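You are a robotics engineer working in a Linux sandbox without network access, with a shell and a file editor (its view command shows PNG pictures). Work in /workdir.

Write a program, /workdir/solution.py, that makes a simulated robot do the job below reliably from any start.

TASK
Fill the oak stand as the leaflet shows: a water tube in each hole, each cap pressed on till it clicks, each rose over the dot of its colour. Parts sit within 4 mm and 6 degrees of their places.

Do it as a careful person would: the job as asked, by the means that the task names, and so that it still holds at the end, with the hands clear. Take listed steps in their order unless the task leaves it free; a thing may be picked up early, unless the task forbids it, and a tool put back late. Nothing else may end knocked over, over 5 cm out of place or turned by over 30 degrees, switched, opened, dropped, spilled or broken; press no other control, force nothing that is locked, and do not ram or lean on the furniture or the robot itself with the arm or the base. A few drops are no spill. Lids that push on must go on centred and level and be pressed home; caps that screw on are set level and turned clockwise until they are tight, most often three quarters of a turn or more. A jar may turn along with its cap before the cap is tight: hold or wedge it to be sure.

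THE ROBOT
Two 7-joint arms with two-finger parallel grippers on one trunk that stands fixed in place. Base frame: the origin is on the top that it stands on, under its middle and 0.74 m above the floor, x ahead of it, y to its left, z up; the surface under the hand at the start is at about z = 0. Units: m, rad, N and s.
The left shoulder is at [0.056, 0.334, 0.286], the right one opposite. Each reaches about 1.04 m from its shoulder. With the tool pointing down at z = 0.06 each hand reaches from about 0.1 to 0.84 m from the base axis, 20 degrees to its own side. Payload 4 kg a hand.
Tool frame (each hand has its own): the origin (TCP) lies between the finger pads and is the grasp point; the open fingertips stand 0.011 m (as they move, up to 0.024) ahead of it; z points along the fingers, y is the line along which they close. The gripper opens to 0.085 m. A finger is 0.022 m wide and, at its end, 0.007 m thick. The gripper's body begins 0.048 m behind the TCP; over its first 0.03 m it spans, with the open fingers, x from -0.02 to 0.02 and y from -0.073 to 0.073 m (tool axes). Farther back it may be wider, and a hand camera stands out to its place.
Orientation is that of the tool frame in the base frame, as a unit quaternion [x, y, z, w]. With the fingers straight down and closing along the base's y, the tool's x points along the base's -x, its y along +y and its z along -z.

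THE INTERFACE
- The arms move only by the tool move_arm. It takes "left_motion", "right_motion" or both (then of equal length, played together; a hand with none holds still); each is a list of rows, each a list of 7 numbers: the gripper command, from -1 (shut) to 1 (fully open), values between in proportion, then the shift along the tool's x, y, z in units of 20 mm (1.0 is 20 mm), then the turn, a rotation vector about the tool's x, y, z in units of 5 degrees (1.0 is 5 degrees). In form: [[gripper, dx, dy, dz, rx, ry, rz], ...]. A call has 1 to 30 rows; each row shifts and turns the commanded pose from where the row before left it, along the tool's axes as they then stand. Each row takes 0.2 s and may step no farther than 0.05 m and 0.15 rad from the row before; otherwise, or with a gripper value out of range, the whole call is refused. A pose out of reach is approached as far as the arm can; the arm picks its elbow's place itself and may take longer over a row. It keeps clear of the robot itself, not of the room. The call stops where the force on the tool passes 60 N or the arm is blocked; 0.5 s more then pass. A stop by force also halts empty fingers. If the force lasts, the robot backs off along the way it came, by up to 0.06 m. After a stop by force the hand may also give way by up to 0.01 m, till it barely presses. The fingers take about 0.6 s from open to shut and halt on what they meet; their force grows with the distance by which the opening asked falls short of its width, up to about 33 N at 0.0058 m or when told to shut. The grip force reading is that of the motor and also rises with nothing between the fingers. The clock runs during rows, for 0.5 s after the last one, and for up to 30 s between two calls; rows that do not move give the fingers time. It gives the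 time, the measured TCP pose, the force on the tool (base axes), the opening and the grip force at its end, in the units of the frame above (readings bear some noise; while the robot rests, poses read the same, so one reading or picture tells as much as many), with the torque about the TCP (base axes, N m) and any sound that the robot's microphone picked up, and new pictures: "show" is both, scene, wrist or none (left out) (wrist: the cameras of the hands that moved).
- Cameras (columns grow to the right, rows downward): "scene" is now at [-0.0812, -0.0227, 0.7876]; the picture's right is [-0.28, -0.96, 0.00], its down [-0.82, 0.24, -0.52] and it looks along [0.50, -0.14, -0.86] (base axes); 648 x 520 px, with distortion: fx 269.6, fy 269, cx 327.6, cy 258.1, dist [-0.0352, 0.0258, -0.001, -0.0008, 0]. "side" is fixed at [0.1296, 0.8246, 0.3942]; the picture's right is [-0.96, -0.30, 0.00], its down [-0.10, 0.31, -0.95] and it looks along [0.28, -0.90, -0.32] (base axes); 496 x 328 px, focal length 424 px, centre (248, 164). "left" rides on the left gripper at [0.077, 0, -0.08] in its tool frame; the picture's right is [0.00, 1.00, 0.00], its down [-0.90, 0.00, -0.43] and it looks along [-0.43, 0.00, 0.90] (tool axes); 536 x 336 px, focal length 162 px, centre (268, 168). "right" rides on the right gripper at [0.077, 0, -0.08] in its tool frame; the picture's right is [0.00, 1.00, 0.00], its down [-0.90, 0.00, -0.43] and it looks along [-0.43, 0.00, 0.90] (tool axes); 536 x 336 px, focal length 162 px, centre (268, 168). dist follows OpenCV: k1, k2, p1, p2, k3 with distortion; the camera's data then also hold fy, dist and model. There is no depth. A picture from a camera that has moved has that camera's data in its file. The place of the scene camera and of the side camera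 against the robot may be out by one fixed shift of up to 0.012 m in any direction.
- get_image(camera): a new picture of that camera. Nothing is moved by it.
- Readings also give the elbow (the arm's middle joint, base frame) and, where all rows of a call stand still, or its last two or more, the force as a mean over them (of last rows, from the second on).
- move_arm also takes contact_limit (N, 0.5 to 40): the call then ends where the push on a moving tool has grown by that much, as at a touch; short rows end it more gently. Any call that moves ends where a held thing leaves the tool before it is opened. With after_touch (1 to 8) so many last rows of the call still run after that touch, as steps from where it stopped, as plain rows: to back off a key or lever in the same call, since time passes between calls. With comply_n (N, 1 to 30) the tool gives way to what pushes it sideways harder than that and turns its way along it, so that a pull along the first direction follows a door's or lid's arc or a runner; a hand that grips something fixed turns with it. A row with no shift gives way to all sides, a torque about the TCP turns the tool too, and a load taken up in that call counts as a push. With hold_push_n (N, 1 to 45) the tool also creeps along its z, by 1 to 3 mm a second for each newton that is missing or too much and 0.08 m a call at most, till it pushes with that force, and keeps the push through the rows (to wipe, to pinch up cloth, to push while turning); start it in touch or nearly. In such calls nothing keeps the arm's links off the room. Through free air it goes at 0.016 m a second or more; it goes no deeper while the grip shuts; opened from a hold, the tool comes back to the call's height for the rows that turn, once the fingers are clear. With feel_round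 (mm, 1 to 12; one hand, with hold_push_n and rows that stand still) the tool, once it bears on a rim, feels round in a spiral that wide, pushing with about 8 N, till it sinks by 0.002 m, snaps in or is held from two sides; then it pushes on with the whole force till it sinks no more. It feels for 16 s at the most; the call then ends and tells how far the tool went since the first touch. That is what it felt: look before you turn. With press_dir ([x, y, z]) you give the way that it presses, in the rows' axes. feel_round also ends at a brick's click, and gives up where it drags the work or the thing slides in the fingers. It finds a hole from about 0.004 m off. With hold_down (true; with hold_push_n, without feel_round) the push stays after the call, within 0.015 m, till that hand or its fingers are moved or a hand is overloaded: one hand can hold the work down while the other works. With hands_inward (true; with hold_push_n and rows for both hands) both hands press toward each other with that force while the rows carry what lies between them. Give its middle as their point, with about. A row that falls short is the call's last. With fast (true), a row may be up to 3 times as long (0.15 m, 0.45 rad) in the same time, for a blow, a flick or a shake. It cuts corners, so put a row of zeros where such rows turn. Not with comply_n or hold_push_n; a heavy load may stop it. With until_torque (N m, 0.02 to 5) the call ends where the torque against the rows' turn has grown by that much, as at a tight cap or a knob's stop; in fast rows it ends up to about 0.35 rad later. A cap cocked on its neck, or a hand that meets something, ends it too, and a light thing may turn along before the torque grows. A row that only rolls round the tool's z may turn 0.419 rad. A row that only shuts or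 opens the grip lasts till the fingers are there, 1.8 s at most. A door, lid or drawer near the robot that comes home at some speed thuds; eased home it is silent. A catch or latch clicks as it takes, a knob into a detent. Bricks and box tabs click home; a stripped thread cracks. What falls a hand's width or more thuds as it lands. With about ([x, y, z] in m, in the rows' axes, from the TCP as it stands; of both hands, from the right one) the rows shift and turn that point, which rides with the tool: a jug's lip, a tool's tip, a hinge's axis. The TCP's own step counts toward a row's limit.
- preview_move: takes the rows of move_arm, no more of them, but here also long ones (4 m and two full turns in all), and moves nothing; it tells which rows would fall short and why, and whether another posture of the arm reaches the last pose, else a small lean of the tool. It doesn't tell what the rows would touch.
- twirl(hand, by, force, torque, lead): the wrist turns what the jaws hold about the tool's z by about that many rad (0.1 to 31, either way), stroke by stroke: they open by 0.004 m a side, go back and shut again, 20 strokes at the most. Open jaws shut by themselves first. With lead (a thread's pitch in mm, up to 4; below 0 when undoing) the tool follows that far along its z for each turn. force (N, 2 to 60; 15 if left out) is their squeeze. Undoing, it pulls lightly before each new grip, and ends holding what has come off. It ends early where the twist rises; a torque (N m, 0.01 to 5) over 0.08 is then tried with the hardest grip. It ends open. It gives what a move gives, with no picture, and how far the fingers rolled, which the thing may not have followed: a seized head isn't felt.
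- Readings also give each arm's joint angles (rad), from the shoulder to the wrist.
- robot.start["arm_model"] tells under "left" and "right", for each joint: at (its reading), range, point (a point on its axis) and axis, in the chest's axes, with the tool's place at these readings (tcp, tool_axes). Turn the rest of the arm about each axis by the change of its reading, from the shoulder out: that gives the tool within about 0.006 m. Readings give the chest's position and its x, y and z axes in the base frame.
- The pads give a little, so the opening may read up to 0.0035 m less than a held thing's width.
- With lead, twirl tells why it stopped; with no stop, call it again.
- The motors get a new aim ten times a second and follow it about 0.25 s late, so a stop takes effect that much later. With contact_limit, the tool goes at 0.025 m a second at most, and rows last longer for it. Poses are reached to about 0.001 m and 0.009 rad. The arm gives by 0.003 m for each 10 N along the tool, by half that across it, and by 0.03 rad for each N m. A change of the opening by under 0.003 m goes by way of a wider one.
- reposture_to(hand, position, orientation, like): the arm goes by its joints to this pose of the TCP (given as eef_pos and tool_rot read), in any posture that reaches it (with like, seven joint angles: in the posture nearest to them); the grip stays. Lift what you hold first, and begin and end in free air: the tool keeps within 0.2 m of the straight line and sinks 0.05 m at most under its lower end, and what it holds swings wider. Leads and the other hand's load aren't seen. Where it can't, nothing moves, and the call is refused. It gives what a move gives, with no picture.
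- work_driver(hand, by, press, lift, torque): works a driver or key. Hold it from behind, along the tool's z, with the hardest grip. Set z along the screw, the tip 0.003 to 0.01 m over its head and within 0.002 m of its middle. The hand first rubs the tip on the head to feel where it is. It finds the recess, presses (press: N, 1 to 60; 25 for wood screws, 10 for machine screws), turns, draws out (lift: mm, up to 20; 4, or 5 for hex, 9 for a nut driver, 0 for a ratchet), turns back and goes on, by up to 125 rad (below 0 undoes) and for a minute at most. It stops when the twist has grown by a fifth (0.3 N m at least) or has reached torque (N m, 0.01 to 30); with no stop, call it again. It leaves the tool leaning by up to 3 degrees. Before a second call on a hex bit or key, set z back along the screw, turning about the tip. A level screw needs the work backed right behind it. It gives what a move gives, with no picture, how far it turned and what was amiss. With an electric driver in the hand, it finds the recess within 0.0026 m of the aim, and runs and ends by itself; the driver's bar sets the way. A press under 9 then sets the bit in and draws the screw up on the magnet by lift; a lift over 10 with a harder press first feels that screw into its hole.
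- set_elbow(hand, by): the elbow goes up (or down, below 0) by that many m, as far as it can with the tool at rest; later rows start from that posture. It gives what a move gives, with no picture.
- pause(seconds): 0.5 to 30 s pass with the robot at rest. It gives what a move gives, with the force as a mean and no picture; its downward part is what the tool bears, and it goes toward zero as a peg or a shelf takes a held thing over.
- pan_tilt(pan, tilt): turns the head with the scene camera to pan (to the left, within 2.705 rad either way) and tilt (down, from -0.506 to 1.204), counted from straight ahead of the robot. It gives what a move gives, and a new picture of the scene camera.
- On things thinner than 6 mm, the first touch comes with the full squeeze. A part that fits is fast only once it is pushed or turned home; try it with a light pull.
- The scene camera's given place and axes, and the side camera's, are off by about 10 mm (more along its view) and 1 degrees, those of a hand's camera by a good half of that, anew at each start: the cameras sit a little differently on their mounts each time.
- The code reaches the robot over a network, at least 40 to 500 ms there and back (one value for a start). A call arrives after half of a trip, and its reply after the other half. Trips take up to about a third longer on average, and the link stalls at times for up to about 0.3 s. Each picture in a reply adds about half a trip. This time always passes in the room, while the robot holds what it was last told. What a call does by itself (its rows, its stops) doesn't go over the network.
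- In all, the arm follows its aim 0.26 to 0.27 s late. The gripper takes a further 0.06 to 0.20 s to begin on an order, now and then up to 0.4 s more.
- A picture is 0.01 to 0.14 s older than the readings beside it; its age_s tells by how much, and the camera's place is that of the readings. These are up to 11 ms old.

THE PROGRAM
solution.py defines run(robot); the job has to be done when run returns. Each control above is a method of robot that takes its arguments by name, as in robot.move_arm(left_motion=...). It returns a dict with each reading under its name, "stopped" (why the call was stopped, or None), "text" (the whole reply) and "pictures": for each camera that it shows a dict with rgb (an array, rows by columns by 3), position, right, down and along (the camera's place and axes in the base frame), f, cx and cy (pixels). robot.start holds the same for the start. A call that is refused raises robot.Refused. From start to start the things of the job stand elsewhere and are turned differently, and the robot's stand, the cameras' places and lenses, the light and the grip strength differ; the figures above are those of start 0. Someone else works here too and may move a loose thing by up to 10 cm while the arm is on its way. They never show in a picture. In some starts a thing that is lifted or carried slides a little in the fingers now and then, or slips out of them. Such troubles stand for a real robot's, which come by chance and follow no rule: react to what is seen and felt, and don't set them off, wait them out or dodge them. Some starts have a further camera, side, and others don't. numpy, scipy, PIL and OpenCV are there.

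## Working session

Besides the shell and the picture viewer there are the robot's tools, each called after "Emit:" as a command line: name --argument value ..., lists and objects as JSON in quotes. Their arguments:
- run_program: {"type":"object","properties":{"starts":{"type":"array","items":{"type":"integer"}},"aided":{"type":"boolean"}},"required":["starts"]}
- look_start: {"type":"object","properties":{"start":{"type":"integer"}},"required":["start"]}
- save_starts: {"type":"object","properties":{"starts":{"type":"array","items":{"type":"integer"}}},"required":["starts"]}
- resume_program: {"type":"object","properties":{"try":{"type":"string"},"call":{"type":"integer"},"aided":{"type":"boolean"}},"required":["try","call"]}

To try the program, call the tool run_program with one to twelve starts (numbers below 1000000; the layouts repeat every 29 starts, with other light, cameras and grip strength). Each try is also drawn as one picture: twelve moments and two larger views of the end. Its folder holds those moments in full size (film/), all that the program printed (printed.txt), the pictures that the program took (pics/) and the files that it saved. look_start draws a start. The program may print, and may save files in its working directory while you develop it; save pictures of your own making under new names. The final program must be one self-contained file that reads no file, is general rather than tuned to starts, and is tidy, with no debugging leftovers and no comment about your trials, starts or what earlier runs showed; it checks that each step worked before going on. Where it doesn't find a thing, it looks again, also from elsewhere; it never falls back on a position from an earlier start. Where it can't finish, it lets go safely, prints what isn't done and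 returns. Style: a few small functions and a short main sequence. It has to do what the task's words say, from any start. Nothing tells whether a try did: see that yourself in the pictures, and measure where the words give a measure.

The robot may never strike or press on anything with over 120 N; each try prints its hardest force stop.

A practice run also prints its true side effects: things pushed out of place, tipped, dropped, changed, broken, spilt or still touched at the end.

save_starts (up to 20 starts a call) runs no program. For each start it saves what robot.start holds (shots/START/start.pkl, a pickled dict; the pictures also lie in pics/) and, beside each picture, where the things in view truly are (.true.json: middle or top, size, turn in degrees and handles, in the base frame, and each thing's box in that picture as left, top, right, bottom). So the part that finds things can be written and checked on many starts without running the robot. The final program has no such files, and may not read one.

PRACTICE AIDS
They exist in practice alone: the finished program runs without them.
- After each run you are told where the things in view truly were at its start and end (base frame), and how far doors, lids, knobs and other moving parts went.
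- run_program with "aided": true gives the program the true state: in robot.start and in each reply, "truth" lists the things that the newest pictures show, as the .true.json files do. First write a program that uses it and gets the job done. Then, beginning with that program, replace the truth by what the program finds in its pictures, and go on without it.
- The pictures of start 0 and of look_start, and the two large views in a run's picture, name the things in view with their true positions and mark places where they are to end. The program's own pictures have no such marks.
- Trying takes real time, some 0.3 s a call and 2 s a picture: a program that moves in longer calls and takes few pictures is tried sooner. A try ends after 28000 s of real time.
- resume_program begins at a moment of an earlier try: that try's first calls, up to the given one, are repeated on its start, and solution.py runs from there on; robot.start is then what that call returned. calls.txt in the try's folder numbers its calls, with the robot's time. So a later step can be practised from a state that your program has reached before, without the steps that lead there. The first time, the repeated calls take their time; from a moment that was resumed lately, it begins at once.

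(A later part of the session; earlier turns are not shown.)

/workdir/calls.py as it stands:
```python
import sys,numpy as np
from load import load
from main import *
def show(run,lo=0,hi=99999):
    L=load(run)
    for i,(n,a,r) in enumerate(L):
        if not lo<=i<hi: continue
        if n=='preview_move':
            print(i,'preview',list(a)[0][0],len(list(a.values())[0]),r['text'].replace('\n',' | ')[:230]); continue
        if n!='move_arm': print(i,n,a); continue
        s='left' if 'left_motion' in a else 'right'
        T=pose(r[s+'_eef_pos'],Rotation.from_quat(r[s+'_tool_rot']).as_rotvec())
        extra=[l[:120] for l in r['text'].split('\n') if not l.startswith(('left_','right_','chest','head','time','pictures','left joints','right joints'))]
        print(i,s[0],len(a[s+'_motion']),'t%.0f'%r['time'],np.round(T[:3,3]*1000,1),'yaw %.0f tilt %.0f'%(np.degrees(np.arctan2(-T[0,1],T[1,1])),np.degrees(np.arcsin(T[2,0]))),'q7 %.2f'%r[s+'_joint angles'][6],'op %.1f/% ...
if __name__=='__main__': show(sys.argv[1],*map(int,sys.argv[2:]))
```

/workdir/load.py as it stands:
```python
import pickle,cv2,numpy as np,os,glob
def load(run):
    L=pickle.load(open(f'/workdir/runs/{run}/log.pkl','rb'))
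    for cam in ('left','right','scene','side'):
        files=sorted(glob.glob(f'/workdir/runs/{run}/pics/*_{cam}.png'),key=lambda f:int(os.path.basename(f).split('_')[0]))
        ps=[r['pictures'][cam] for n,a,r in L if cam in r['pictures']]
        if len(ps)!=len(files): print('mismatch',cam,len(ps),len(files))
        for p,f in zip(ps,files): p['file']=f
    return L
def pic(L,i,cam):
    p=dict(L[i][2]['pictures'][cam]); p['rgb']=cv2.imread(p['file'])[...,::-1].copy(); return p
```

```bash
cd /workdir && wc -l runs/020_start0/out.txt && head -150 runs/020_start0/out.txt | cut -c1-220
```

```text
705 runs/020_start0/out.txt
58 STOCK 6 [(array([258., 272.]), -65), (array([ 410., -328.]), 21), (array([572.8, 176. ]), 0)] 
    tube [227.5 302.5   5. ] lean 0.0@0  
    tube [282.5 272.5   5. ] lean 0.0@0  
    tube [227.5 192.5   5. ] lean 0.0@0  
    tube [230.  247.5   5. ] lean 0.0@0  
    tube [282.5 215.    5. ] lean 0.0@0  
    rose [ 270.9 -228.4   32.1] lean 93.5@28 [0.98 0.12 0.33 0.89 1.87] 
    rose [ 321.9 -365.3   32.1] lean 93.5@24 [1.01 1.89 1.7  1.32 0.06] 
    rose [ 295.6 -294.6   32.1] lean 93.5@20 [0.98 0.98 0.56 0.01 1.38] 
    rose [ 348.1 -432.1   32.1] lean 93.5@20 [0.3  0.69 0.69 0.82 1.25] 
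    rose [ 371.9 -505.3   32.1] lean 93.5@24 [0.98 0.63 0.18 0.4  1.63] 
    cap [352.5 210.    1.5] lean 0.0@0  
    cap [435.   47.5   1.5] lean 0.0@0  
    cap [150.  275.    1.5] lean 0.0@0  
    cap [162.5  77.5   1.5] lean 0.0@0  
    cap [265.  -50.    1.5] lean 0.0@0 
58 STAND [214.9 -79.9  52. ] lean 0.0@0 [[0.009999999776482582, 0.0, -0.019999999552965164], [0.49000000953674316, 0.3199999928474426, -0.8100000023841858], [0.7200000286102295, -0.03999999910593033, -0.6899999976158142]
61 SETBACK the tube cannot be reached
81 STOCK 6 [(array([278., 288.]), 55), (array([ 414., -328.]), 21), (array([572.8, 176. ]), 0)] 
    tube [282.5 215.    5. ] lean 0.0@0  
    tube [232.5 305.    5. ] lean 0.0@0  
    tube [282.5 272.5   5. ] lean 0.0@0  
    tube [222.5 187.5   5. ] lean 0.0@0  
    tube [225.  247.5   5. ] lean 0.0@0  
    rose [ 266.9 -225.3   32.1] lean 93.5@24 [0.98 0.13 0.33 0.88 1.87] 
    rose [ 295.6 -294.6   32.1] lean 93.5@20 [0.98 0.97 0.56 0.02 1.38] 
    rose [ 324.4 -365.3   32.1] lean 93.5@24 [1.01 1.88 1.68 1.29 0.09] 
    rose [ 348.1 -432.1   32.1] lean 93.5@20 [0.25 0.73 0.74 0.85 1.22] 
    rose [ 374.4 -505.3   32.1] lean 93.5@24 [0.98 0.59 0.15 0.43 1.65] 
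    cap [352.5 210.    1.5] lean 0.0@0  
    cap [435.   47.5   1.5] lean 0.0@0  
    cap [150.  277.5   1.5] lean 0.0@0  
    cap [162.5  77.5   1.5] lean 0.0@0  
    cap [265.  -52.5   1.5] lean 0.0@0 
83 PICK tube 0 right (0, 0) [282.5 215.    5. ] lean 0.0@0 t=170
84   measure tube [282.  218.1   5.2] lean 0.0@0 moved [-0.5  3.1  0.2] turned 0.0 [1.] err [-0.   0.1  0.2] true tilt 0
86   measure tube [282.6 218.1   3.8] lean 0.0@0 moved [ 0.6 -0.  -1.4] turned 0.0 [1.   0.92] err [ 0.6  0.1 -1.2] true tilt 0
90   picked 16.6 32.9
92   carried [213.8  63.2 178.6] cam 180 16.6 32.5 [ 0.8  0.5 -0.6  1.8  0.3  1.   1.6]
94   watch True 60
96   measure tube [214.   62.8  81.9] lean 0.4@36 moved [  0.2  -0.1 -14.9] turned 0.6 [0.72 0.55] err [  0.2  -0.  -16.1] true tilt 0
99   measure tube [214.6  64.   85.1] lean 0.4@-16 moved [ -0.2  -0.2 -12.2] turned 0.3 [0.56 0.58] err [ -0.2  -0.1 -27.9] true tilt 1
102   measure tube [214.6  64.6  97.6] lean 0.3@-144 moved [-0.4  0.   1.2] turned 0.4 [0.63 0.61] err [ -0.6  -0.5 -27.4] true tilt 1
107   push True foot [ -1.3   0.  -46.3] F [-0.5, 1.2, -0.5]
111   measure tube [214.3  62.8  10.6] lean 1.2@78 moved [-0.5 -0.9 -1.4] turned 1.2 [1. 1.] err [ 0.5 -0.4 -1.4] true tilt 0
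111   seated tube [-0.3  0.3 -1.4] [1. 1.] err [ 0.5 -0.4 -1.4] true tilt 0
111   is_seated True err [0.9 0.1 0. ] true tilt 0
115 PICK tube 1 right (0, 0) [232.5 305.    5. ] lean 0.0@0 t=212
116   measure tube [229.8 304.1   5.1] lean 0.0@0 moved [-2.7 -0.9  0.1] turned 0.0 [1.] err [-0.2  0.1  0.1] true tilt 0
118   measure tube [230.3 304.2   4. ] lean 0.0@0 moved [ 0.5  0.1 -1.1] turned 0.0 [1. 1.] err [ 0.3  0.2 -1. ] true tilt 0
122   picked 16.7 33.0
124   carried [213.9  -7.3 178.9] cam 180 15.8 32.8 [ 0.7  0.3 -0.6  2.   0.2  0.9  1.8]
126   watch True 75
128   measure tube [214.3  -7.3  80.5] lean 0.7@13 moved [  0.4  -0.  -15.5] turned 1.0 [0.65 0.55] err [  0.7  -0.2 -16.5] true tilt 0
131   measure tube [215.4  -9.9  87.1] lean 1.3@102 moved [-0.2 -0.5 -9.7] turned 1.4 [0.51 0.64] err [  0.2  -1.1 -26.9] true tilt 1
134   measure tube [215.3  -8.3  98.8] lean 0.3@131 moved [0.1 0.1 1.1] turned 0.3 [0.51 0.63] err [  0.2  -0.2 -25.2] true tilt 1
144     . move_arm ["stopped in row 9 (right hand): the force on the tool changed by as much as was asked; the commanded pose now lies on the row's line, as far along as t"]
144   push True foot [  0.    0.6 -30. ] F [0.2, 0.4, -0.2]
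148   measure tube [213.9  -8.1  11.2] lean 0.9@17 moved [-0.7 -0.1 -0.8] turned 0.9 [1.   0.94] err [-0.5  0.1 -0.8] true tilt 0
148   seated tube [ 0.2  0.2 -0.8] [1.   0.94] err [-0.5  0.1 -0.8] true tilt 0
148   is_seated True err [-0.1  0.1  0. ] true tilt 0
152 PICK tube 2 right (0, 0) [282.5 272.5   5. ] lean 0.0@0 t=260
153   measure tube [284.  274.2   5.2] lean 0.0@0 moved [1.5 1.7 0.2] turned 0.0 [1.] err [-1.   0.2  0.2] true tilt 0
155   measure tube [283.8 273.9   5.7] lean 0.0@0 moved [-0.2 -0.3  0.5] turned 0.0 [1. 1.] err [-1.2 -0.1  0.7] true tilt 0
159   picked 16.8 32.8
161   carried [214.5 -78.5 178.8] cam -180 16.8 32.9 [ 0.5  0.2 -0.6  2.1  0.2  0.8  1.9]
163   watch True 75
165   measure tube [214.4 -80.4  78.9] lean 0.9@37 moved [  1.3  -0.7 -18. ] turned 0.9 [0.74 0.57] err [ -0.1  -1.  -17.1] true tilt 0
168   measure tube [215.3 -79.5  88. ] lean 0.5@168 moved [-0.1  0.2 -8.4] turned 0.4 [0.45 0.65] err [  0.   -0.4 -26. ] true tilt 1
171   measure tube [215.7 -79.7  98.4] lean 0.4@-174 moved [-0.1  0.1  1.3] turned 0.6 [0.51 0.64] err [  0.4  -0.7 -24.6] true tilt 1
174   push True foot [  0.3   0.3 -46.4] F [0.1, -0.3, 0.7]
178   measure tube [213.  -81.3  11.3] lean 2.6@44 moved [-1.3 -0.8 -0.7] turned 2.6 [0.94 0.88] err [-0.7 -1.1 -0.7] true tilt 0
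178   seated tube [ 0.6  1.1 -0.8] [0.94 0.88] err [-0.7 -1.1 -0.7] true tilt 0
178   is_seated True err [-0.1 -0.9  0. ] true tilt 0
182 PICK tube 3 right (0, 15) [222.5 187.5   5. ] lean 0.0@0 t=304
183   measure tube [225.1 192.1   5.4] lean 0.0@0 moved [2.6 4.6 0.4] turned 0.0 [1.] err [0.1 0.1 0.4] true tilt 0
185   measure tube [225.2 192.3   5. ] lean 0.0@0 moved [ 0.2  0.2 -0.4] turned 0.0 [1. 1.] err [ 0.2  0.3 -0. ] true tilt 0
189   picked 17.0 33.1
191   carried [ 217.4 -152.4  176.9] cam 180 17.0 33.1 [ 0.1  0.2 -0.7  2.2 -0.   1.   2.4]
193   watch True 75
195   measure tube [ 214.3 -152.3   96.9] lean 0.7@164 moved [-0.3 -0.   1. ] turned 0.7 [1.   0.62] err [-0.1 -0.1  0.9] true tilt 0
202     . move_arm ["stopped in row 11 (right hand): the force on the tool changed by as much as was asked; the commanded pose now lies on the row's line, as far along as "]
202   push True foot [ -0.7  -0.  -38.9] F [0.4, -0.2, 1.1]
206   measure tube [ 213.  -152.8   11.4] lean 2.2@33 moved [-1.2 -0.5 -0.6] turned 2.2 [1.   0.91] err [-0.7 -1.  -0.7] true tilt 0
206   seated tube [ 0.7  0.7 -0.7] [1.   0.91] err [-0.7 -1.  -0.7] true tilt 0
206   is_seated True err [-0.1 -0.9  0. ] true tilt 0
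210 PICK tube 4 right (0, 15) [225.  247.5   5. ] lean 0.0@0 t=345
211   measure tube [227.7 248.3   5.3] lean 0.0@0 moved [2.7 0.8 0.3] turned 0.0 [1.] err [-0.3  0.3  0.3] true tilt 0
213   measure tube [229.1 248.4   0.1] lean 0.0@0 moved [ 1.4  0.1 -5.2] turned 0.0 [1. 1.] err [ 1.1  0.4 -4.9] true tilt 0
217   picked 17.0 32.4
219   carried [ 215.8 -222.3  178.9] cam -165 17.0 33.3 [-0.1  0.2 -0.6  2.2  0.   1.   2.8]
221   watch True 105
223   measure tube [ 212.7 -223.5  101.6] lean 0.6@126 moved [-1.1  0.1  4. ] turned 0.4 [0.94 0.57] err [ 0.5 -0.1 -1.4] true tilt 0
230     . move_arm ["stopped in row 11 (right hand): the force on the tool changed by as much as was asked; the commanded pose now lies on the row's line, as far along as "]
230   push True foot [  0.3  -0.5 -40.8] F [-0.8, 0.1, 0.6]
234   measure tube [ 213.1 -224.8   11.1] lean 1.7@16 moved [-1.2 -0.8 -1. ] turned 1.7 [1. 1.] err [ 0.2 -0.5 -1. ] true tilt 0
234   seated tube [ 0.5 -0.3 -1. ] [1. 1.] err [ 0.2 -0.5 -1. ] true tilt 0
234   is_seated True err [0.8 0.1 0. ] true tilt 0
258 STOCK 6 [(array([266., 284.]), -70), (array([ 410., -328.]), 21), (array([572.8, 176. ]), 0)] 
    rose [ 295.6 -294.6   32.1] lean 93.5@20 [0.98 0.98 0.57 0.01 1.37] 
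    rose [ 266.9 -225.3   32.1] lean 93.5@24 [0.98 0.12 0.33 0.88 1.87] 
    rose [ 321.9 -365.3   32.1] lean 93.5@24 [1.01 1.88 1.68 1.3  0.08] 
    rose [ 376.9 -502.8   32.1] lean 93.5@24 [0.98 0.55 0.1  0.48 1.68] 
    rose [ 346.9 -437.8   32.1] lean 93.5@24 [0.31 0.68 0.69 0.81 1.25] 
    cap [352.5 210.    1.5] lean 0.0@0  
    cap [435.   47.5   1.5] lean 0.0@0  
    cap [150.  275.    1.5] lean 0.0@0  
    cap [162.5  77.5   1.5] lean 0.0@0  
    cap [265.  -55.    1.5] lean 0.0@0 
260 PICK cap 0 right (345, 0) [352.5 210.    1.5] lean 0.0@0 t=437
261   measure cap [354.6 211.8   1.4] lean 0.0@0 moved [ 2.1  1.8 -0.1] turned 0.0 [1.] err [ 0.6 -0.2  0.9] true tilt 0
263   measure cap [354.7 211.8   1.1] lean 0.0@0 moved [ 0.1 -0.  -0.2] turned 0.0 [1. 0.] err [-61.3  46.8   0.6] true tilt 0
263 SETBACK the cap is not where it was seen
285 STOCK 6 [(array([266., 288.]), -70), (array([ 414., -328.]), 21), (array([572.8, 176. ]), 0)] 
    rose [ 266.9 -227.8   32.1] lean 93.5@24 [0.98 0.13 0.32 0.88 1.87] 
    rose [ 295.6 -294.6   32.1] lean 93.5@20 [0.98 0.98 0.56 0.01 1.38] 
    rose [ 324.4 -365.3   32.1] lean 93.5@24 [1.01 1.89 1.7  1.32 0.06] 
    rose [ 488.1 -374.7   32.1] lean 93.5@-156 [0.05 1.02 1.03 1.03 0.99] 
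    rose [ 376.9 -502.8   32.1] lean 93.5@24 [0.98 0.57 0.12 0.46 1.66] 
    cap [412.5 162.5   1.5] lean 0.0@0  
    cap [435.   47.5   1.5] lean 0.0@0  
    cap [150.  277.5   1.5] lean 0.0@0  
    cap [162.5  77.5   1.5] lean 0.0@0  
    cap [265.  -52.5   1.5] lean 0.0@0 
287 PICK cap 0 right (0, 0) [412.5 162.5   1.5] lean 0.0@0 t=491
288   measure cap [416.7 165.    1.5] lean 0.0@0 moved [ 4.2  2.5 -0. ] turned 0.0 [1.] err [0.7 0.  1. ] true tilt 0
290   measure cap [417.7 165.1  -2.1] lean 0.0@0 moved [ 1.1  0.  -3.6] turned 0.0 [0.95 1.  ] err [ 1.7  0.1 -2.6] true tilt 0
294   picked 23.1 32.7
296     . move_arm ['heard: thud', 'stopped in row 9 (right hand): the held thing left the tool; the commanded pose is now the measured one']
296 SETBACK the cap did not get to the stand
320 STOCK 6 [(array([262., 252.]), 5), (array([ 410., -328.]), 21), (array([572.8, 180. ]), 0)] 
    rose [ 295.6 -294.6   32.1] lean 93.5@20 [0.98 0.99 0.57 0.   1.37] 
    rose [ 349.4 -435.3   32.1] lean 93.5@24 [0.31 0.69 0.67 0.78 1.23] 
    rose [ 321.9 -365.3   32.1] lean 93.5@24 [1.01 1.9  1.71 1.34 0.04] 
    rose [ 268.4 -230.9   32.1] lean 93.5@28 [0.98 0.12 0.33 0.88 1.87] 
    rose [ 374.4 -505.3   32.1] lean 93.5@24 [0.98 0.56 0.11 0.47 1.67] 
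    cap [435.   47.5   1.5] lean 0.0@0  
    cap [140.  160.    1.5] lean 0.0@0  
    cap [150.  275.    1.5] lean 0.0@0  
    cap [270.  -52.5   1.5] lean 0.0@0  
    cap [162.5  77.5   1.5] lean 0.0@0 
322 PICK cap 0 right (0, 0) [435.   47.5   1.5] lean 0.0@0 t=559
323   measure cap [439.   47.6   1.4] lean 0.0@0 moved [ 4.   0.1 -0.1] turned 0.0 [1.] err [ 1.  -0.4  0.9] true tilt 0
325   measure cap [440.   48.   -1.3] lean 0.0@0 moved [ 1.   0.4 -2.7] turned 0.0 [1. 1.] err [ 2.  -0.  -1.8] true tilt 0
329   picked 23.5 32.6
331   carried [216.7  65.6 162.5] cam 180 23.5 33.0 [ 0.8  0.5 -0.6  1.8  0.3  0.9  1.6]
333   watch True 30
335   measure cap [221.8  65.3 131.5] lean 2.8@-176 moved [ 4.5  0.1 -5.5] turned 2.8 [0.86 0.23] err [ 6.5  0.3 -7. ] true tilt 0
335   measure tube [214.8  63.4  10.9] lean 0.7@119 moved [-0.2 -0.5 -1.1] turned 0.7 [1. 1.] err [ 0.6 -0.2 -1.1] true tilt 0
335   seated tube [-0.6  0.2 -1.1] [1. 1.] err [ 0.6 -0.2 -1.1] true tilt 0
```

```bash
cd /workdir && sed -n 150,705p runs/020_start0/out.txt | grep -v '^    ' | cut -c1-170 | head -150
```

```text
335   seated tube [-0.6  0.2 -1.1] [1. 1.] err [ 0.6 -0.2 -1.1] true tilt 0
338   measure cap [206.3  64.7 144.2] lean 5.7@0 moved [-6.2 -0.3  8.5] turned 5.9 [0.87 0.31] err [-0.1 -0.3  0.7] true tilt 3
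338   measure tube [214.6  63.1  10.7] lean 0.9@95 moved [-0.4 -0.7 -1.3] turned 0.9 [1. 1.] err [ 0.5 -0.3 -1.3] true tilt 0
338   seated tube [-0.4  0.2 -1.3] [1. 1.] err [ 0.5 -0.3 -1.3] true tilt 0
341   measure cap [215.2  63.7 135.1] lean 2.2@159 moved [ 0.4 -0.  -0.2] turned 1.7 [0.89 0.46] err [-0.1 -0.2  0.6] true tilt 4
341   measure tube [215.   63.7  10.8] lean 0.8@143 moved [-0.1 -0.2 -1.2] turned 0.8 [1. 1.] err [ 0.6  0.  -1.2] true tilt 0
341   seated tube [-0.7  0.3 -1.2] [1. 1.] err [ 0.6  0.  -1.2] true tilt 0
351     . move_arm ['heard: snap', "stopped in row 5 (right hand): the force on the tool changed by as much as was asked; the commanded pose now lies on the row's line, a
351   push True foot [-0.2  0.4 -6.7] F [0.2, -0.4, 0.2]
355   seated cap [0.5 0.6 1.2] [1. 1.] err [-0.6 -0.3  0.7] true tilt 0
355   is_seated True err [-1.1 -0.9 -0.5] true tilt 0
359 PICK cap 1 right (0, 0) [140.  160.    1.5] lean 0.0@0 t=604
360   measure cap [143.2 160.9   1.3] lean 0.0@0 moved [ 3.2  0.9 -0.2] turned 0.0 [0.98] err [ 0.2 -0.1  0.8] true tilt 180
362   measure cap [143.7 161.    0.1] lean 0.0@0 moved [ 0.5  0.1 -1.1] turned 0.0 [0.95 0.96] err [ 0.7 -0.  -0.4] true tilt 180
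366   picked 24.0 33.0
368   carried [215.6  -8.1 163.7] cam -180 24.0 32.4 [ 0.7  0.4 -0.6  2.   0.3  0.8  1.8]
370   watch True 30
372   measure cap [221.7  -7.4 131. ] lean 7.7@177 moved [ 5.5  0.1 -6.4] turned 7.7 [0.81 0.14] err [ 6.8  0.7 -7.5] true tilt 179
372   measure tube [214.9  -8.3  11.3] lean 0.6@82 moved [ 0.1 -0.2 -0.7] turned 0.6 [1. 1.] err [ 0.   0.1 -0.7] true tilt 0
372   seated tube [ 0.2  0.4 -0.7] [1. 1.] err [ 0.   0.1 -0.7] true tilt 0
372 SETBACK the cap could not be lined up
401 STOCK 6 [(array([266., 288.]), -70), (array([ 414., -328.]), 21), (array([572.8, 172. ]), 0)] 
405 PICK cap 1 right (195, -15) [150.  275.    1.5] lean 0.0@0 t=688
406   measure cap [149.7 277.7   1.2] lean 0.0@0 moved [-0.3  2.7 -0.3] turned 0.0 [0.86] err [-2.3 -0.3  0.7] true tilt 0
408   measure cap [150.3 277.8  -0.3] lean 0.0@0 moved [ 0.7  0.1 -1.5] turned 0.0 [0.98 0.78] err [-1.7 -0.2 -0.8] true tilt 0
412   picked 24.3 32.5
414   carried [211.1  -8.4 164.9] cam 180 24.3 32.7 [ 0.9  0.3 -0.5  2.1  0.6  0.8  1.3]
416   watch True 30
418   measure cap [215.4  -8.4 137.5] lean 2.2@155 moved [-0.8 -0.3  1.4] turned 2.5 [1.   0.37] err [ 0.2 -0.3  0. ] true tilt 2
418   measure tube [215.2  -7.8  11. ] lean 0.1@74 moved [ 0.3  0.1 -1. ] turned 0.1 [1. 1.] err [ 0.2  0.3 -1. ] true tilt 0
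418   seated tube [ 0.3  0.3 -1. ] [1. 1.] err [ 0.2  0.3 -1. ] true tilt 0
428     . move_arm ['heard: snap', "stopped in row 5 (right hand): the force on the tool changed by as much as was asked; the commanded pose now lies on the row's line, a
428   push True foot [-0.6 -0.  -7. ] F [0.8, 0.6, 0.7]
432   seated cap [-1.2 -0.4  0.6] [1. 1.] err [-0.3 -0.3  0.1] true tilt 0
432   is_seated True err [ 0.9  0.1 -0.5] true tilt 0
436 PICK cap 2 right (0, 0) [140.  160.    1.5] lean 0.0@0 t=732
437   measure cap [142.2 159.1   1.3] lean 0.0@0 moved [ 2.2 -0.9 -0.2] turned 0.0 [1.] err [ 1.2 -0.9  0.8] true tilt 180
439   measure cap [142.1 159.3   1.3] lean 0.0@0 moved [-0.1  0.2  0. ] turned 0.0 [0.93 1.  ] err [ 1.1 -0.7  0.8] true tilt 180
443   picked 23.9 32.8
445   carried [215.3 -80.8 161.4] cam -180 23.9 33.0 [ 0.4  0.3 -0.7  2.2  0.2  0.8  1.9]
447   watch True 30
449   measure cap [214.5 -80.6 134.6] lean 4.4@174 moved [-0.7 -0.1 -0. ] turned 4.4 [0.91 0.34] err [-0.  -0.6  1.1] true tilt 177
449   measure tube [214.  -80.1  10.2] lean 1.9@16 moved [-0.3 -0.  -1.9] turned 1.9 [1. 1.] err [ 0.3 -0.7 -1.9] true tilt 0
449   seated tube [ 1.7  0.5 -1.9] [1. 1.] err [ 0.3 -0.7 -1.9] true tilt 0
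449 SETBACK the cap could not be lined up
478 STOCK 6 [(array([266., 284.]), -75), (array([ 414., -328.]), 21), (array([572.8, 176. ]), 0)] 
480 PICK cap 2 right (0, 0) [140.  160.    1.5] lean 0.0@0 t=816
481   measure cap [142.6 160.    1.2] lean 0.0@0 moved [ 2.6  0.  -0.3] turned 0.0 [0.95] 
483   measure cap [142.9 160.    0.6] lean 0.0@0 moved [ 0.3  0.  -0.6] turned 0.0 [0.92 0.98] 
487   picked 24.0 32.6
489   carried [215.3 -79.  161.2] cam 180 24.0 33.2 [ 0.7  0.2 -0.4  2.2  0.1  0.8  2. ]
491   watch True 30
493   measure cap [215.8 -79.2 136.4] lean 4.2@177 moved [-0.5 -0.2  0.2] turned 4.2 [0.88 0.49] err [ 0.3 -0.1  0.9] true tilt 180
493   measure tube [214.9 -80.1  11. ] lean 0.5@56 moved [ 0.1 -0.1 -1. ] turned 0.5 [1.   0.96] err [ 0.1 -0.9 -1. ] true tilt 0
493   seated tube [ 0.4  0.4 -1. ] [1.   0.96] err [ 0.1 -0.9 -1. ] true tilt 0
498     . move_arm ["stopped in row 3 (right hand): the force on the tool changed by as much as was asked; the commanded pose now lies on the row's line, as far along as 
498   push False foot [ 1.1 -0.3  2.7] F [-0.4, 1.1, 1.6]
501   measure cap [219.9 -79.1 130.3] lean 30.1@-179 moved [ 0.5 -0.  -6.2] turned 30.3 [0.63 0.53] err [ 0.6 -0.2 -5.1] true tilt 176
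501   measure tube [215.  -80.1  11.6] lean 0.4@112 moved [ 0.1 -0.  -0.4] turned 0.4 [1. 1.] err [-0.1 -0.8 -0.4] true tilt 0
501   seated tube [-0.1  0.3 -0.4] [1. 1.] err [-0.1 -0.8 -0.4] true tilt 0
501 SETBACK the cap could not be lined up
531 STOCK 6 [(array([266., 284.]), -75), (array([ 410., -328.]), 21), (array([572.8, 180. ]), 0)] 
533 PICK cap 2 right (0, 0) [145.  157.5   1.5] lean 0.0@0 t=912
534   measure cap [144.5 159.2   1.2] lean 0.0@0 moved [-0.5  1.7 -0.3] turned 0.0 [0.98] 
536   measure cap [145.  159.3   0.3] lean 0.0@0 moved [ 0.5  0.1 -0.9] turned 0.0 [1. 1.] 
540   picked 22.3 33.2
542   carried [213.5 -79.9 163.9] cam 180 22.3 33.1 [ 0.3  0.3 -0.8  2.2  0.3  0.8  1.8]
544   watch True 30
546   measure cap [213.6 -80.1 138.3] lean 5.1@178 moved [-0.8 -0.1  0.6] turned 5.1 [0.94 0.37] err [ 0.  -0.1  0.8] true tilt 179
546   measure tube [214.4 -80.4  10.2] lean 1.3@41 moved [-0.1 -0.2 -1.8] turned 1.3 [1. 1.] err [ 0.1 -0.8 -1.8] true tilt 0
546   seated tube [ 0.9  0.7 -1.8] [1. 1.] err [ 0.1 -0.8 -1.8] true tilt 0
546 SETBACK the cap could not be lined up
549     . move_arm ["stopped in row 13 (right hand): the force on the tool changed by as much as was asked; the commanded pose now lies on the row's line, as far along as
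575 STOCK 6 [(array([266., 288.]), -70), (array([ 414., -328.]), 21), (array([572.8, 176. ]), 0)] 
577 PICK cap 2 right (0, 0) [142.5 160.    1.5] lean 0.0@0 t=997
578   measure cap [145.  159.9   1.3] lean 0.0@0 moved [ 2.5 -0.1 -0.2] turned 0.0 [1.] err [ 0.  -0.1  0.8] true tilt 180
580   measure cap [145.4 160.    0.7] lean 0.0@0 moved [ 0.4  0.1 -0.6] turned 0.0 [1. 1.] err [ 0.4 -0.   0.2] true tilt 180
584   picked 21.9 32.4
586   carried [214.1 -79.4 163.2] cam 180 21.9 32.5 [ 0.6  0.2 -0.5  2.2  0.1  0.8  2. ]
588   watch True -15
590   measure cap [213.3 -79.3 138.2] lean 1.3@-178 moved [-1.1 -0.1  1.3] turned 1.3 [0.9  0.63] err [ 0.2 -0.3  0.7] true tilt 180
590   measure tube [215.  -80.3  10.9] lean 0.6@89 moved [ 0.2 -0.2 -1.1] turned 0.6 [1. 1.] err [ 0.  -0.9 -1.1] true tilt 0
590   seated tube [ 0.2  0.4 -1.1] [1. 1.] err [ 0.  -0.9 -1.1] true tilt 0
593     . move_arm ["stopped in row 3 (right hand): the force on the tool changed by as much as was asked; the commanded pose now lies on the row's line, as far along as 
593   push False foot [-0.3 -0.4  2.5] F [0.2, 0.2, 0.9]
596   measure cap [218.3 -79.8 132.1] lean 23.6@176 moved [ 1.3  0.1 -4.3] turned 23.6 [0.67 0.66] err [ 0.7 -0.6 -3. ] true tilt 179
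596   measure tube [214.9 -79.9  10.7] lean 0.3@35 moved [ 0.1  0.1 -1.3] turned 0.3 [1. 1.] err [ 0.1 -0.8 -1.3] true tilt 0
596   seated tube [ 0.4  0.3 -1.3] [1. 1.] err [ 0.1 -0.8 -1.3] true tilt 0
596 SETBACK the cap could not be lined up
603     . move_arm ['right hand out of reach, approached as far as the arm can: row 6 (row 6: the arm would meet the other arm; short by 0.012 m and 0.0 rad)']
625 STOCK 6 [(array([266., 280.]), -75), (array([ 410., -328.]), 21), (array([572.8, 180. ]), 0)] 
627 PICK cap 2 right (0, 0) [142.5 155.    1.5] lean 0.0@0 t=1088
628   measure cap [144.6 157.5   1.3] lean 0.0@0 moved [ 2.1  2.5 -0.2] turned 0.0 [1.] err [ 0.6 -0.5  0.8] true tilt 180
630   measure cap [144.8 157.5   1. ] lean 0.0@0 moved [ 0.1  0.  -0.2] turned 0.0 [1. 1.] err [ 0.8 -0.5  0.5] true tilt 180
634   picked 22.5 33.3
636   carried [214.6 -79.9 164.1] cam -180 22.1 32.8 [ 0.3  0.3 -0.8  2.2  0.3  0.8  1.8]
638   watch True 30
640   measure cap [221.  -79.4 130.3] lean 8.4@178 moved [ 5.3  0.  -8.1] turned 8.4 [0.92 0.18] err [ 6.  -0.4 -7.2] true tilt 180
640   measure tube [214.7 -80.2  10.8] lean 0.6@64 moved [-0.1 -0.1 -1.2] turned 0.6 [1. 1.] err [-0.1 -0.8 -1.2] true tilt 0
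640   seated tube [ 0.2  0.4 -1.2] [1. 1.] err [-0.1 -0.8 -1.2] true tilt 0
640 SETBACK the cap could not be lined up
669 STOCK 6 [(array([266., 288.]), -75), (array([ 414., -328.]), 21), (array([572.8, 172. ]), 0)] 
671 PICK cap 2 right (0, 0) [142.5 155.    1.5] lean 0.0@0 t=1170
672   measure cap [144.3 156.7   1.3] lean 0.0@0 moved [ 1.8  1.7 -0.2] turned 0.0 [1.] err [ 0.3 -0.3  0.8] true tilt 180
674   measure cap [145.1 156.9  -0.4] lean 0.0@0 moved [ 0.8  0.2 -1.6] turned 0.0 [1. 1.] err [ 1.1 -0.1 -0.9] true tilt 180
678   picked 21.7 32.6
680   carried [214.7 -80.2 164.6] cam 180 21.7 33.2 [ 0.6  0.2 -0.5  2.2  0.1  0.8  2. ]
682   watch True 30
684   measure cap [213.2 -80.  140. ] lean 1.4@-175 moved [-1.5 -0.3  1.9] turned 1.4 [0.86 0.43] err [ 0.1 -0.   1.5] true tilt 180
684   measure tube [214.4 -80.   10.9] lean 0.8@28 moved [-0.3  0.1 -1.1] turned 0.8 [1. 1.] err [-0.2 -0.7 -1.1] true tilt 0
684   seated tube [ 0.4  0.5 -1.1] [1. 1.] err [-0.2 -0.7 -1.1] true tilt 0
689     . move_arm ["stopped in row 3 (right hand): the force on the tool changed by as much as was asked; the commanded pose now lies on the row's line, as far along as 
689   push False foot [ 0.4 -0.2  2.6] F [0.6, -0.1, 1.8]
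692   measure cap [216.4 -80.1 135.4] lean 2.5@173 moved [ 0.2  0.1 -0.5] turned 2.7 [0.87 0.31] err [ 0.1 -0.   0.9] true tilt 178
692   measure tube [214.4 -79.8  11.5] lean 1.0@23 moved [-0.2  0.2 -0.5] turned 1.0 [1. 1.] err [-0.  -0.6 -0.5] true tilt 0
692   seated tube [ 0.7  0.6 -0.5] [1. 1.] err [-0.  -0.6 -0.5] true tilt 0
697     . move_arm ["stopped in row 3 (right hand): the force on the tool changed by as much as was asked; the commanded pose now lies on the row's line, as far along as 
697   push False foot [0.7 0.5 1.8] F [-0.6, -0.6, 0.9]
700   measure cap [214.8 -79.4 136.6] lean 0.7@72 moved [-0.1 -0.2  0. ] turned 0.5 [0.81 0.51] err [-0.1 -0.3  1.1] true tilt 175
700   measure tube [214.3 -80.2  10.5] lean 0.8@48 moved [-0.4 -0.1 -1.5] turned 0.8 [1. 1.] err [-0.3 -0.8 -1.5] true tilt 0
700   seated tube [ 0.2  0.5 -1.5] [1. 1.] err [-0.3 -0.8 -1.5] true tilt 0
710     . move_arm ["stopped in row 3 (right hand): the force on the tool changed by as much as was asked; the commanded pose now lies on the row's line, as far along as 
710   push False foot [0.1 0.3 2.7] F [0.5, 0.2, 0.7]
713   measure cap [208.2 -78.8 127.8] lean 8.2@176 moved [-7.5  0.4 -7.4] turned 8.4 [0.26 0.15] err [-7.7  0.2 -6.7] true tilt 175
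713 SETBACK the cap could not be lined up
743 STOCK 6 [(array([266., 280.]), -75), (array([ 410., -328.]), 21), (array([572.8, 180. ]), 0)] 
745 PICK cap 3 right (0, 0) [145.  155.    1.5] lean 0.0@0 t=1289
746   measure cap [145.1 157.7   1.2] lean 0.0@0 moved [ 0.1  2.7 -0.3] turned 0.0 [1.] 
748   measure cap [145.1 157.4   1.2] lean 0.0@0 moved [ 0.  -0.3  0. ] turned 0.0 [1. 1.] 
752   picked 21.9 32.9
754   carried [ 215.2 -150.9  162.3] cam 180 21.9 32.6 [ 0.2  0.1 -0.7  2.3  0.1  0.7  2.2]
756   watch True 30
758   measure cap [ 215.4 -150.5  135.9] lean 5.4@-173 moved [-0.2 -0.3 -0.3] turned 5.4 [0.71 0.46] err [-0.2 -0.6  0.4] true tilt 180
758   measure tube [ 214.4 -152.7   10.9] lean 1.2@71 moved [-0.4 -0.4 -1.1] turned 1.2 [1. 1.] err [-0.4 -0.9 -1.1] true tilt 0
758   seated tube [ 0.   0.8 -1.2] [1. 1.] err [-0.4 -0.9 -1.1] true tilt 0
761   measure cap [ 207.6 -150.7  128.6] lean 10.9@175 moved [-9.   0.3 -7.9] turned 10.9 [0.25 0.15] err [-8.7  0.4 -7. ] true tilt 174
761 SETBACK the cap could not be lined up
790 STOCK 6 [(array([266., 284.]), -75), (array([ 414., -328.]), 21), (array([572.8, 176. ]), 0)] 
792 PICK cap 3 right (0, 0) [142.5 155.    1.5] lean 0.0@0 t=1376
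793   measure cap [144.9 156.8   1.3] lean 0.0@0 moved [ 2.4  1.8 -0.2] turned 0.0 [0.9] err [ 0.9 -0.2  0.8] true tilt 180
795   measure cap [145.5 157.2   0. ] lean 0.0@0 moved [ 0.6  0.4 -1.3] turned 0.0 [0.92 1.  ] err [ 1.5  0.2 -0.5] true tilt 180
799   picked 22.0 32.5
801   carried [ 215.3 -151.   161.2] cam -180 22.0 32.9 [ 0.6  0.1 -0.3  2.3  0.   0.7  2.2]
803   watch True 30
805   measure cap [ 215.3 -150.8  136.1] lean 4.9@176 moved [-1.  -0.2  0.8] turned 4.9 [0.75 0.46] err [-0.3  0.3  0.6] true tilt 180
805   measure tube [ 214.5 -152.1   11.6] lean 0.7@81 moved [-0.3  0.1 -0.4] turned 0.7 [1. 1.] err [-0.4 -0.6 -0.4] true tilt 0
805   seated tube [-0.2  0.7 -0.4] [1. 1.] err [-0.4 -0.6 -0.4] true tilt 0
812     . move_arm ["stopped in row 3 (right hand): the force on the tool changed by as much as was asked; the commanded pose now lies on the row's line, as far along as 
812   push False foot [-0.1  0.4  1.8] F [-0.1, -0.1, 1.0]
815   measure cap [ 214.2 -150.3  135.6] lean 1.6@145 moved [-0.   0.2 -0.3] turned 1.2 [0.76 0.34] err [ 0.  -0.2  1.1] true tilt 175
```

```bash
cd /workdir && grep -n 'PICK rose' runs/020_start0/out.txt | head -3; awk '/PICK cap 4/{f=1} f' runs/020_start0/out.txt | grep -v '^    ' | cut -c1-170 | head -70; python calls.py 020_start0 58 112 | cut -c1-200
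```

```text
482:1067 PICK rose 0 right (0, -90) [ 348.1 -432.1   32.1] lean 93.5@20 t=1878
495:1098 PICK rose 0 right (0, -90) [ 348.1 -432.1   32.1] lean 93.5@20 t=1943
508:1129 PICK rose 0 right (0, -90) [ 348.1 -432.1   32.1] lean 93.5@20 t=2007
1028 PICK cap 4 left (0, 15) [270.  -52.5   1.5] lean 0.0@0 t=1823
1029   measure cap [268.3 -51.6   1.2] lean 0.0@0 moved [-1.7  0.9 -0.3] turned 0.0 [0.98] err [0.3 0.4 0.7] true tilt 0
1031   measure cap [268.4 -51.9   0.9] lean 0.0@0 moved [ 0.1 -0.3 -0.3] turned 0.0 [0.98 0.81] err [0.4 0.1 0.4] true tilt 0
1035   picked 23.2 32.6
1037   carried [ 218.9 -223.3  164.6] cam 180 23.2 32.8 [ 0.8  1.  -0.9  1.1  0.4  1.4  1.6]
1039   watch True -45
1041   measure cap [ 212.6 -223.3  137.3] lean 14.3@0 moved [-0.3 -0.1  0.9] turned 14.5 [0.83 0.48] err [ 0.2 -0.3  0.6] true tilt 0
1041   measure tube [ 213.  -225.4   10.4] lean 1.4@35 moved [-1.4 -1.2 -1.6] turned 1.4 [0.79 1.  ] err [-0.1 -0.8 -1.6] true tilt 0
1041   seated tube [-0.2 -0.4 -1.6] [0.79 1.  ] err [-0.1 -0.8 -1.6] true tilt 0
1044   measure cap [ 216.7 -225.7  136. ] lean 10.4@179 moved [-0.2 -0.2 -0.3] turned 10.5 [0.79 0.5 ] err [ 0.5 -0.7  0.4] true tilt 14
1044   measure tube [ 213.2 -224.9   11. ] lean 1.2@-2 moved [-1.2 -1.  -1. ] turned 1.2 [1. 1.] err [ 0.1 -0.9 -1. ] true tilt 0
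1044   seated tube [ 0.1 -1.  -1. ] [1. 1.] err [ 0.1 -0.9 -1. ] true tilt 0
1047   measure cap [ 214.3 -225.1  136.6] lean 6.1@-29 moved [ 0.2  0.2 -0.2] turned 5.7 [0.75 0.48] err [ 0.9 -0.4  1. ] true tilt 4
1047   measure tube [ 212.4 -224.3   10.5] lean 1.9@-14 moved [-1.8 -0.5 -1.5] turned 1.9 [0.72 1.  ] err [-0.3 -0.6 -1.6] true tilt 0
1047   seated tube [ 0.2 -1.  -1.6] [0.72 1.  ] err [-0.3 -0.6 -1.6] true tilt 0
1050   measure cap [ 215.2 -225.6  135.6] lean 2.1@-179 moved [ 0.  -0.   0.2] turned 2.5 [0.9  0.54] err [ 0.9 -0.6  1.1] true tilt 9
1050   measure tube [ 213.2 -225.5   11.1] lean 1.0@43 moved [-1.4 -1.3 -0.9] turned 1.0 [1.   0.96] err [-0.3 -1.  -0.9] true tilt 0
1050   seated tube [-0.6 -0.6 -1. ] [1.   0.96] err [-0.3 -1.  -0.9] true tilt 0
1057     . move_arm ["stopped in row 5 (left hand): the force on the tool changed by as much as was asked; the commanded pose now lies on the row's line, as far along as 
1058     . move_arm ["stopped in row 5 (left hand): the force on the tool changed by as much as was asked; the commanded pose now lies on the row's line, as far along as 
1059     . move_arm ['heard: snap']
1059   push True foot [-0.6 -1.2 -7.8] F [-1.4, 1.2, 13.2]
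1063   seated cap [ 1.2 -0.2  0.2] [1. 1.] err [ 0.  -0.2 -0.3] true tilt 0
1063   is_seated True err [-1.2  0.1 -0.5] true tilt 0
1067 PICK rose 0 right (0, -90) [ 348.1 -432.1   32.1] lean 93.5@20 t=1878
1068   measure rose [ 362.  -427.6   28. ] lean 92.5@21 moved [ 2.3  0.5 14.7] turned 1.6 [0.86] err [15.4  5.8 -3.1] true tilt 93
1070   measure rose [ 385.4 -418.8   29.7] lean 100.1@22 moved [ 3.9  0.  24.5] turned 7.6 [0.81 0.84] err [ 37.4  14.7 -14. ] true tilt 93
1072     . move_arm ["stopped in row 6 (right hand): the force on the tool changed by as much as was asked; the commanded pose now lies on the row's line, as far along as
1073 SETBACK the fingers met something beside the rose
1095 STOCK 6 [(array([266., 288.]), -75), (array([ 414., -328.]), 21), (array([572.8, 176. ]), 0)] 
1098 PICK rose 0 right (0, -90) [ 348.1 -432.1   32.1] lean 93.5@20 t=1943
1099   measure rose [ 359.  -428.9   29.7] lean 92.6@21 moved [ 0.9  0.5 11.4] turned 1.7 [0.92] err [12.4  4.7 -1.6] true tilt 93
1101   measure rose [ 383.9 -419.5   33.9] lean 101.7@22 moved [ 2.5 -0.1 25.7] turned 9.1 [0.84 0.79] err [ 35.3  13.9 -12.4] true tilt 93
1103     . move_arm ["stopped in row 6 (right hand): the force on the tool changed by as much as was asked; the commanded pose now lies on the row's line, as far along as
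1104 SETBACK the fingers met something beside the rose
1126 STOCK 6 [(array([266., 280.]), -75), (array([ 410., -328.]), 21), (array([572.8, 180. ]), 0)] 
1129 PICK rose 0 right (0, -90) [ 348.1 -432.1   32.1] lean 93.5@20 t=2007
1130   measure rose [ 365.  -426.5   38.8] lean 103.5@22 moved [ 0.9  0.8 16.5] turned 10.1 [0.89] err [ 15.9   6.5 -10.4] true tilt 93
1132   measure rose [ 380.2 -420.8   35.1] lean 103.2@22 moved [-0.5 -0.1 16.7] turned 0.4 [0.86 0.85] err [ 31.1  12.6 -13.5] true tilt 93
1134     . move_arm ["stopped in row 5 (right hand): the force on the tool changed by as much as was asked; the commanded pose now lies on the row's line, as far along as
1135 SETBACK the fingers met something beside the rose
1158 STOCK 6 [(array([266., 288.]), -75), (array([ 414., -328.]), 21), (array([572.8, 172. ]), 0)] 
1161 PICK rose 0 right (0, -90) [ 348.1 -432.1   32.1] lean 93.5@20 t=2075
1162   measure rose [ 363.2 -426.8   29.1] lean 92.7@21 moved [ 1.3  0.9 16.1] turned 1.5 [0.88] err [16.6  6.6 -2.4] true tilt 93
1164   measure rose [ 389.6 -416.8   37.5] lean 105.3@22 moved [ 1.2  0.2 26.7] turned 12.7 [0.86 0.82] err [ 39.7  16.2 -14.6] true tilt 93
1166     . move_arm ["stopped in row 5 (right hand): the force on the tool changed by as much as was asked; the commanded pose now lies on the row's line, as far along as
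1167 SETBACK the fingers met something beside the rose
1189 STOCK 6 [(array([266., 280.]), -75), (array([ 410., -328.]), 21), (array([572.8, 180. ]), 0)] 
1192 PICK rose 0 right (0, -90) [ 351.9 -435.3   32.1] lean 93.5@24 t=2141
1193   measure rose [ 367.  -425.7   37.9] lean 104.2@22 moved [ 2.4  0.6 16.4] turned 11.0 [0.85] err [ 17.7   7.2 -12.5] true tilt 93
1195   measure rose [ 380.3 -420.7   34.5] lean 101.7@22 moved [-2.4 -0.1 14.5] turned 2.5 [0.84 0.82] err [ 31.7  12.8 -11.8] true tilt 93
1197     . move_arm ["stopped in row 6 (right hand): the force on the tool changed by as much as was asked; the commanded pose now lies on the row's line, as far along as
1198 SETBACK the fingers met something beside the rose
1221 STOCK 6 [(array([266., 284.]), -75), (array([ 414., -328.]), 21), (array([572.8, 176. ]), 0)] 
1223 PICK rose 0 right (0, -90) [ 488.1 -374.7   32.1] lean 93.5@-156 t=2203
1224   measure rose [ 482.3 -380.2   17. ] lean 78.2@-159 moved [1.4 0.3 6.6] turned 15.6 [0.85] err [-39.5 -14.8   9.5] true tilt 93
1226   measure rose [ 444.2 -394.7   25.2] lean 83.1@-159 moved [ 4.6  0.1 41.4] turned 4.9 [0.95 0.94] err [-78.5 -30.3   9.7] true tilt 93
1264 SETBACK the rose did not come up
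1286 STOCK 6 [(array([266., 280.]), -75), (array([ 410., -328.]), 21), (array([572.8, 180. ]), 0)] 
1290 PICK rose 1 left (0, -90) [ 268.4 -228.4   32.1] lean 93.5@28 t=2314
1291   measure rose [ 290.7 -216.4   31.7] lean 93.7@26 moved [-1.  -1.9 25.2] turned 2.4 [0.82] err [24.2 12.6 -0.4] true tilt 94
1293   measure rose [ 312.9 -205.5   40.1] lean 98.4@26 moved [-5.9  0.4 24. ] turned 4.8 [0.78 0.54] err [45.5 23.4  0.2] true tilt 94
1327 SETBACK the rose did not come up
1347 STOCK 6 [(array([266., 284.]), -75), (array([ 414., -328.]), 21), (array([572.8, 176. ]), 0)] 
1351 PICK rose 1 left (0, -90) [ 266.9 -225.3   32.1] lean 93.5@24 t=2414
1352   measure rose [ 286.3 -218.1   39.2] lean 105.4@26 moved [ 1.9  0.  19. ] turned 12.0 [0.82] err [ 16.9   9.5 -11.9] true tilt 94
1354   measure rose [ 301.  -211.2   35.8] lean 97.7@26 moved [-7.7  0.2 16.2] turned 7.7 [0.81 0.53] err [33.7 17.9 -3. ] true tilt 94
1390 SETBACK the rose did not come up
1411 STOCK 6 [(array([266., 280.]), -75), (array([ 410., -328.]), 21), (array([572.8, 180. ]), 0)] 
1415 PICK rose 1 left (0, -90) [ 268.4 -228.4   32.1] lean 93.5@28 t=2522
58 l 1 t104 [207.  -22.2 129.4] yaw -90 tilt 0 q7 -2.48 op 85.1/0.2 F [-1.0, -1.3, -0.2] ['/074_left'] 
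59 preview l 18 every row is in reach
60 l 18 t120 [349.8 470.4 350. ] yaw -180 tilt -0 q7 -0.51 op 85.1/0.0 F [-0.1, 0.6, 0.3]  
61 reposture_to {'hand': 'left', 'position': [0.35, 0.47, 0.35], 'like': [-0.65, 0.2, -0.3, 1.65, 0.05, 1.3, 0.3], 'orientation': [1.0, -6.123233995736766e-17, -6.123233995736766e-17, -3.7493994566546
62 preview l 18 every row is in reach
63 l 18 t131 [353.8 459.4 249.5] yaw 70 tilt 20 q7 2.55 op 85.1/0.0 F [-1.0, 0.4, 0.3]  
64 l 1 t132 [354.1 459.5 250.3] yaw 70 tilt 20 q7 2.55 op 85.1/0.2 F [0.1, -1.1, -0.5] ['/082_left'] 
65 preview l 10 every row is in reach
66 l 10 t135 [455.  259.  300.4] yaw 25 tilt 0 q7 2.40 op 85.1/0.0 F [-0.1, 0.0, -0.4]  
67 l 1 t136 [454.9 259.2 300.6] yaw 25 tilt 0 q7 2.40 op 85.1/0.1 F [-0.3, -0.7, 0.3] ['/086_left'] 
68 preview l 9 every row is in reach
69 l 9 t139 [245.4 140.9 239.3] yaw -0 tilt 25 q7 2.48 op 85.1/0.0 F [-0.4, -0.4, 0.2]  
70 l 1 t140 [245.7 141.  239.3] yaw -0 tilt 25 q7 2.48 op 85.1/0.0 F [-0.3, 0.5, -0.1] ['/089_left'] 
71 preview l 27 every row is in reach
72 l 27 t146 [347.9 470.3 349.2] yaw -180 tilt -0 q7 0.45 op 85.1/0.0 F [-0.3, 0.1, 0.3]  
73 preview r 18 every row is in reach
74 r 18 t151 [ 355.  -459.4  248.9] yaw -70 tilt 20 q7 2.56 op 85.1/0.1 F [0.6, 0.3, -0.3]  
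75 r 1 t152 [ 354.9 -459.7  249.7] yaw -70 tilt 20 q7 2.56 op 85.1/0.1 F [0.2, 0.8, 0.6] ['095_right'] 
76 preview r 10 every row is in reach
77 r 10 t154 [ 454.1 -260.3  300.5] yaw -25 tilt -0 q7 2.42 op 85.1/0.1 F [-0.5, 0.2, -1.3]  
78 r 1 t155 [ 454.1 -260.1  300.7] yaw -25 tilt -0 q7 2.42 op 85.1/0.0 F [-0.3, 0.3, 0.7] ['099_right'] 
79 preview r 9 every row is in reach
80 r 9 t158 [ 244.6 -140.2  240.8] yaw -0 tilt 25 q7 2.48 op 85.1/0.0 F [0.3, 0.1, 0.9]  
81 r 1 t159 [ 244.6 -140.2  240.9] yaw -0 tilt 25 q7 2.48 op 85.1/0.0 F [0.3, 0.2, -0.1] ['102_right'] 
82 preview r 13 every row is in reach
83 r 11 t170 [282.1 215.3 176.1] yaw 0 tilt 0 q7 1.72 op 85.1/0.0 F [0.2, -0.8, 0.1]  
84 r 1 t171 [282.1 215.3 176. ] yaw 0 tilt 0 q7 1.72 op 85.1/0.0 F [0.4, -0.1, 0.1] ['106_right'] 
85 r 3 t173 [281.8 218.1 122.9] yaw 0 tilt -0 q7 1.70 op 40.4/0.1 F [-0.3, -0.7, 0.1]  
86 r 1 t174 [281.7 217.6 122.4] yaw 0 tilt -0 q7 1.70 op 40.4/0.0 F [1.1, -0.8, -0.1] ['108_right'] 
87 r 1 t175 [281.9 217.7 115.9] yaw 0 tilt 0 q7 1.70 op 40.4/0.0 F [-0.4, -0.6, 0.7]  
88 r 7 t177 [282.1 218.1  85.9] yaw 0 tilt 0 q7 1.69 op 40.4/0.1 F [-0.1, 0.1, -0.7]  
89 r 2 t178 [282.1 218.   85.5] yaw 0 tilt 0 q7 1.69 op 16.6/32.9 F [-0.1, 0.0, -0.2]  
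90 r 6 t180 [282.  218.9 145.6] yaw 0 tilt 0 q7 1.71 op 16.6/32.9 F [-0.1, -0.2, -0.3]  
91 preview r 8 every row is in reach
92 r 6 t182 [213.8  63.2 178.6] yaw 0 tilt -0 q7 1.65 op 16.6/32.5 F [0.6, 0.6, -0.3]  
93 preview l 13 every row is in reach
94 l 13 t186 [281.1 177.5 173.4] yaw -120 tilt -20 q7 -1.10 op 85.1/0.1 F [-0.4, 1.1, 0.1]  
95 r 1 t187 [213.7  63.1 178.5] yaw 0 tilt -0 q7 1.65 op 16.6/32.7 F [-0.3, -0.1, -0.8] ['119_right'] 
96 l 1 t188 [281.3 177.8 173.3] yaw -120 tilt -20 q7 -1.10 op 85.1/0.1 F [0.5, -0.1, 0.5] ['/120_left'] 
97 r 1 t189 [214.9  63.6 193.8] yaw 0 tilt -0 q7 1.67 op 16.6/32.7 F [0.0, -0.7, 0.2]  
98 r 1 t190 [214.5  63.8 193.9] yaw 0 tilt -0 q7 1.67 op 16.6/32.8 F [0.1, 0.4, 0.2] ['122_right'] 
99 l 1 t191 [281.3 177.8 173.3] yaw -120 tilt -20 q7 -1.10 op 85.1/0.0 F [0.7, -0.7, 0.1] ['/123_left'] 
100 r 1 t192 [213.8  64.6 205.5] yaw 0 tilt -1 q7 1.66 op 16.6/32.2 F [-0.1, -0.4, 0.2]  
101 r 1 t193 [213.9  64.5 205.1] yaw 0 tilt -1 q7 1.66 op 16.6/32.3 F [-0.4, -1.0, -0.1] ['125_right'] 
102 l 1 t194 [281.3 177.8 173.3] yaw -120 tilt -20 q7 -1.10 op 85.1/0.0 F [-0.3, 0.3, 0.0] ['/126_left'] 
103 r 4 t195 [215.3  64.9 165.1] yaw 0 tilt -1 q7 1.64 op 16.6/33.1 F [-0.2, 0.9, -1.2]  
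104 r 1 t196 [215.5  64.8 165.5] yaw 0 tilt -1 q7 1.64 op 16.6/32.0 F [-0.3, -0.2, 0.1]  
105 r 1 t197 [213.8  63.9 165.6] yaw 0 tilt -1 q7 1.64 op 16.6/32.3 F [-1.0, 0.1, 0.1]  
106 r 1 t198 [213.9  63.9 165.6] yaw 0 tilt -1 q7 1.64 op 16.6/32.5 F [0.6, -0.1, -0.7]  
107 r 11 t201 [212.9  64.  113.3] yaw 0 tilt -1 q7 1.57 op 16.6/32.5 F [-0.5, 1.2, -0.5]  
108 r 2 t202 [213.   64.  113.3] yaw 0 tilt -1 q7 1.57 op 40.0/0.1 F [-0.3, -0.5, 0.5]  
109 r 3 t204 [212.2  64.  164.9] yaw 0 tilt -1 q7 1.62 op 40.0/0.2 F [-0.9, 0.2, -0.1]  
110 r 1 t204 [212.2  63.7 164.1] yaw 0 tilt -1 q7 1.62 op 40.0/0.1 F [0.4, -0.3, 0.3] ['135_right'] 
111 l 1 t206 [281.3 177.8 173.3] yaw -120 tilt -20 q7 -1.10 op 85.1/0.1 F [0.0, 0.2, -0.3] ['/136_left'] 
```

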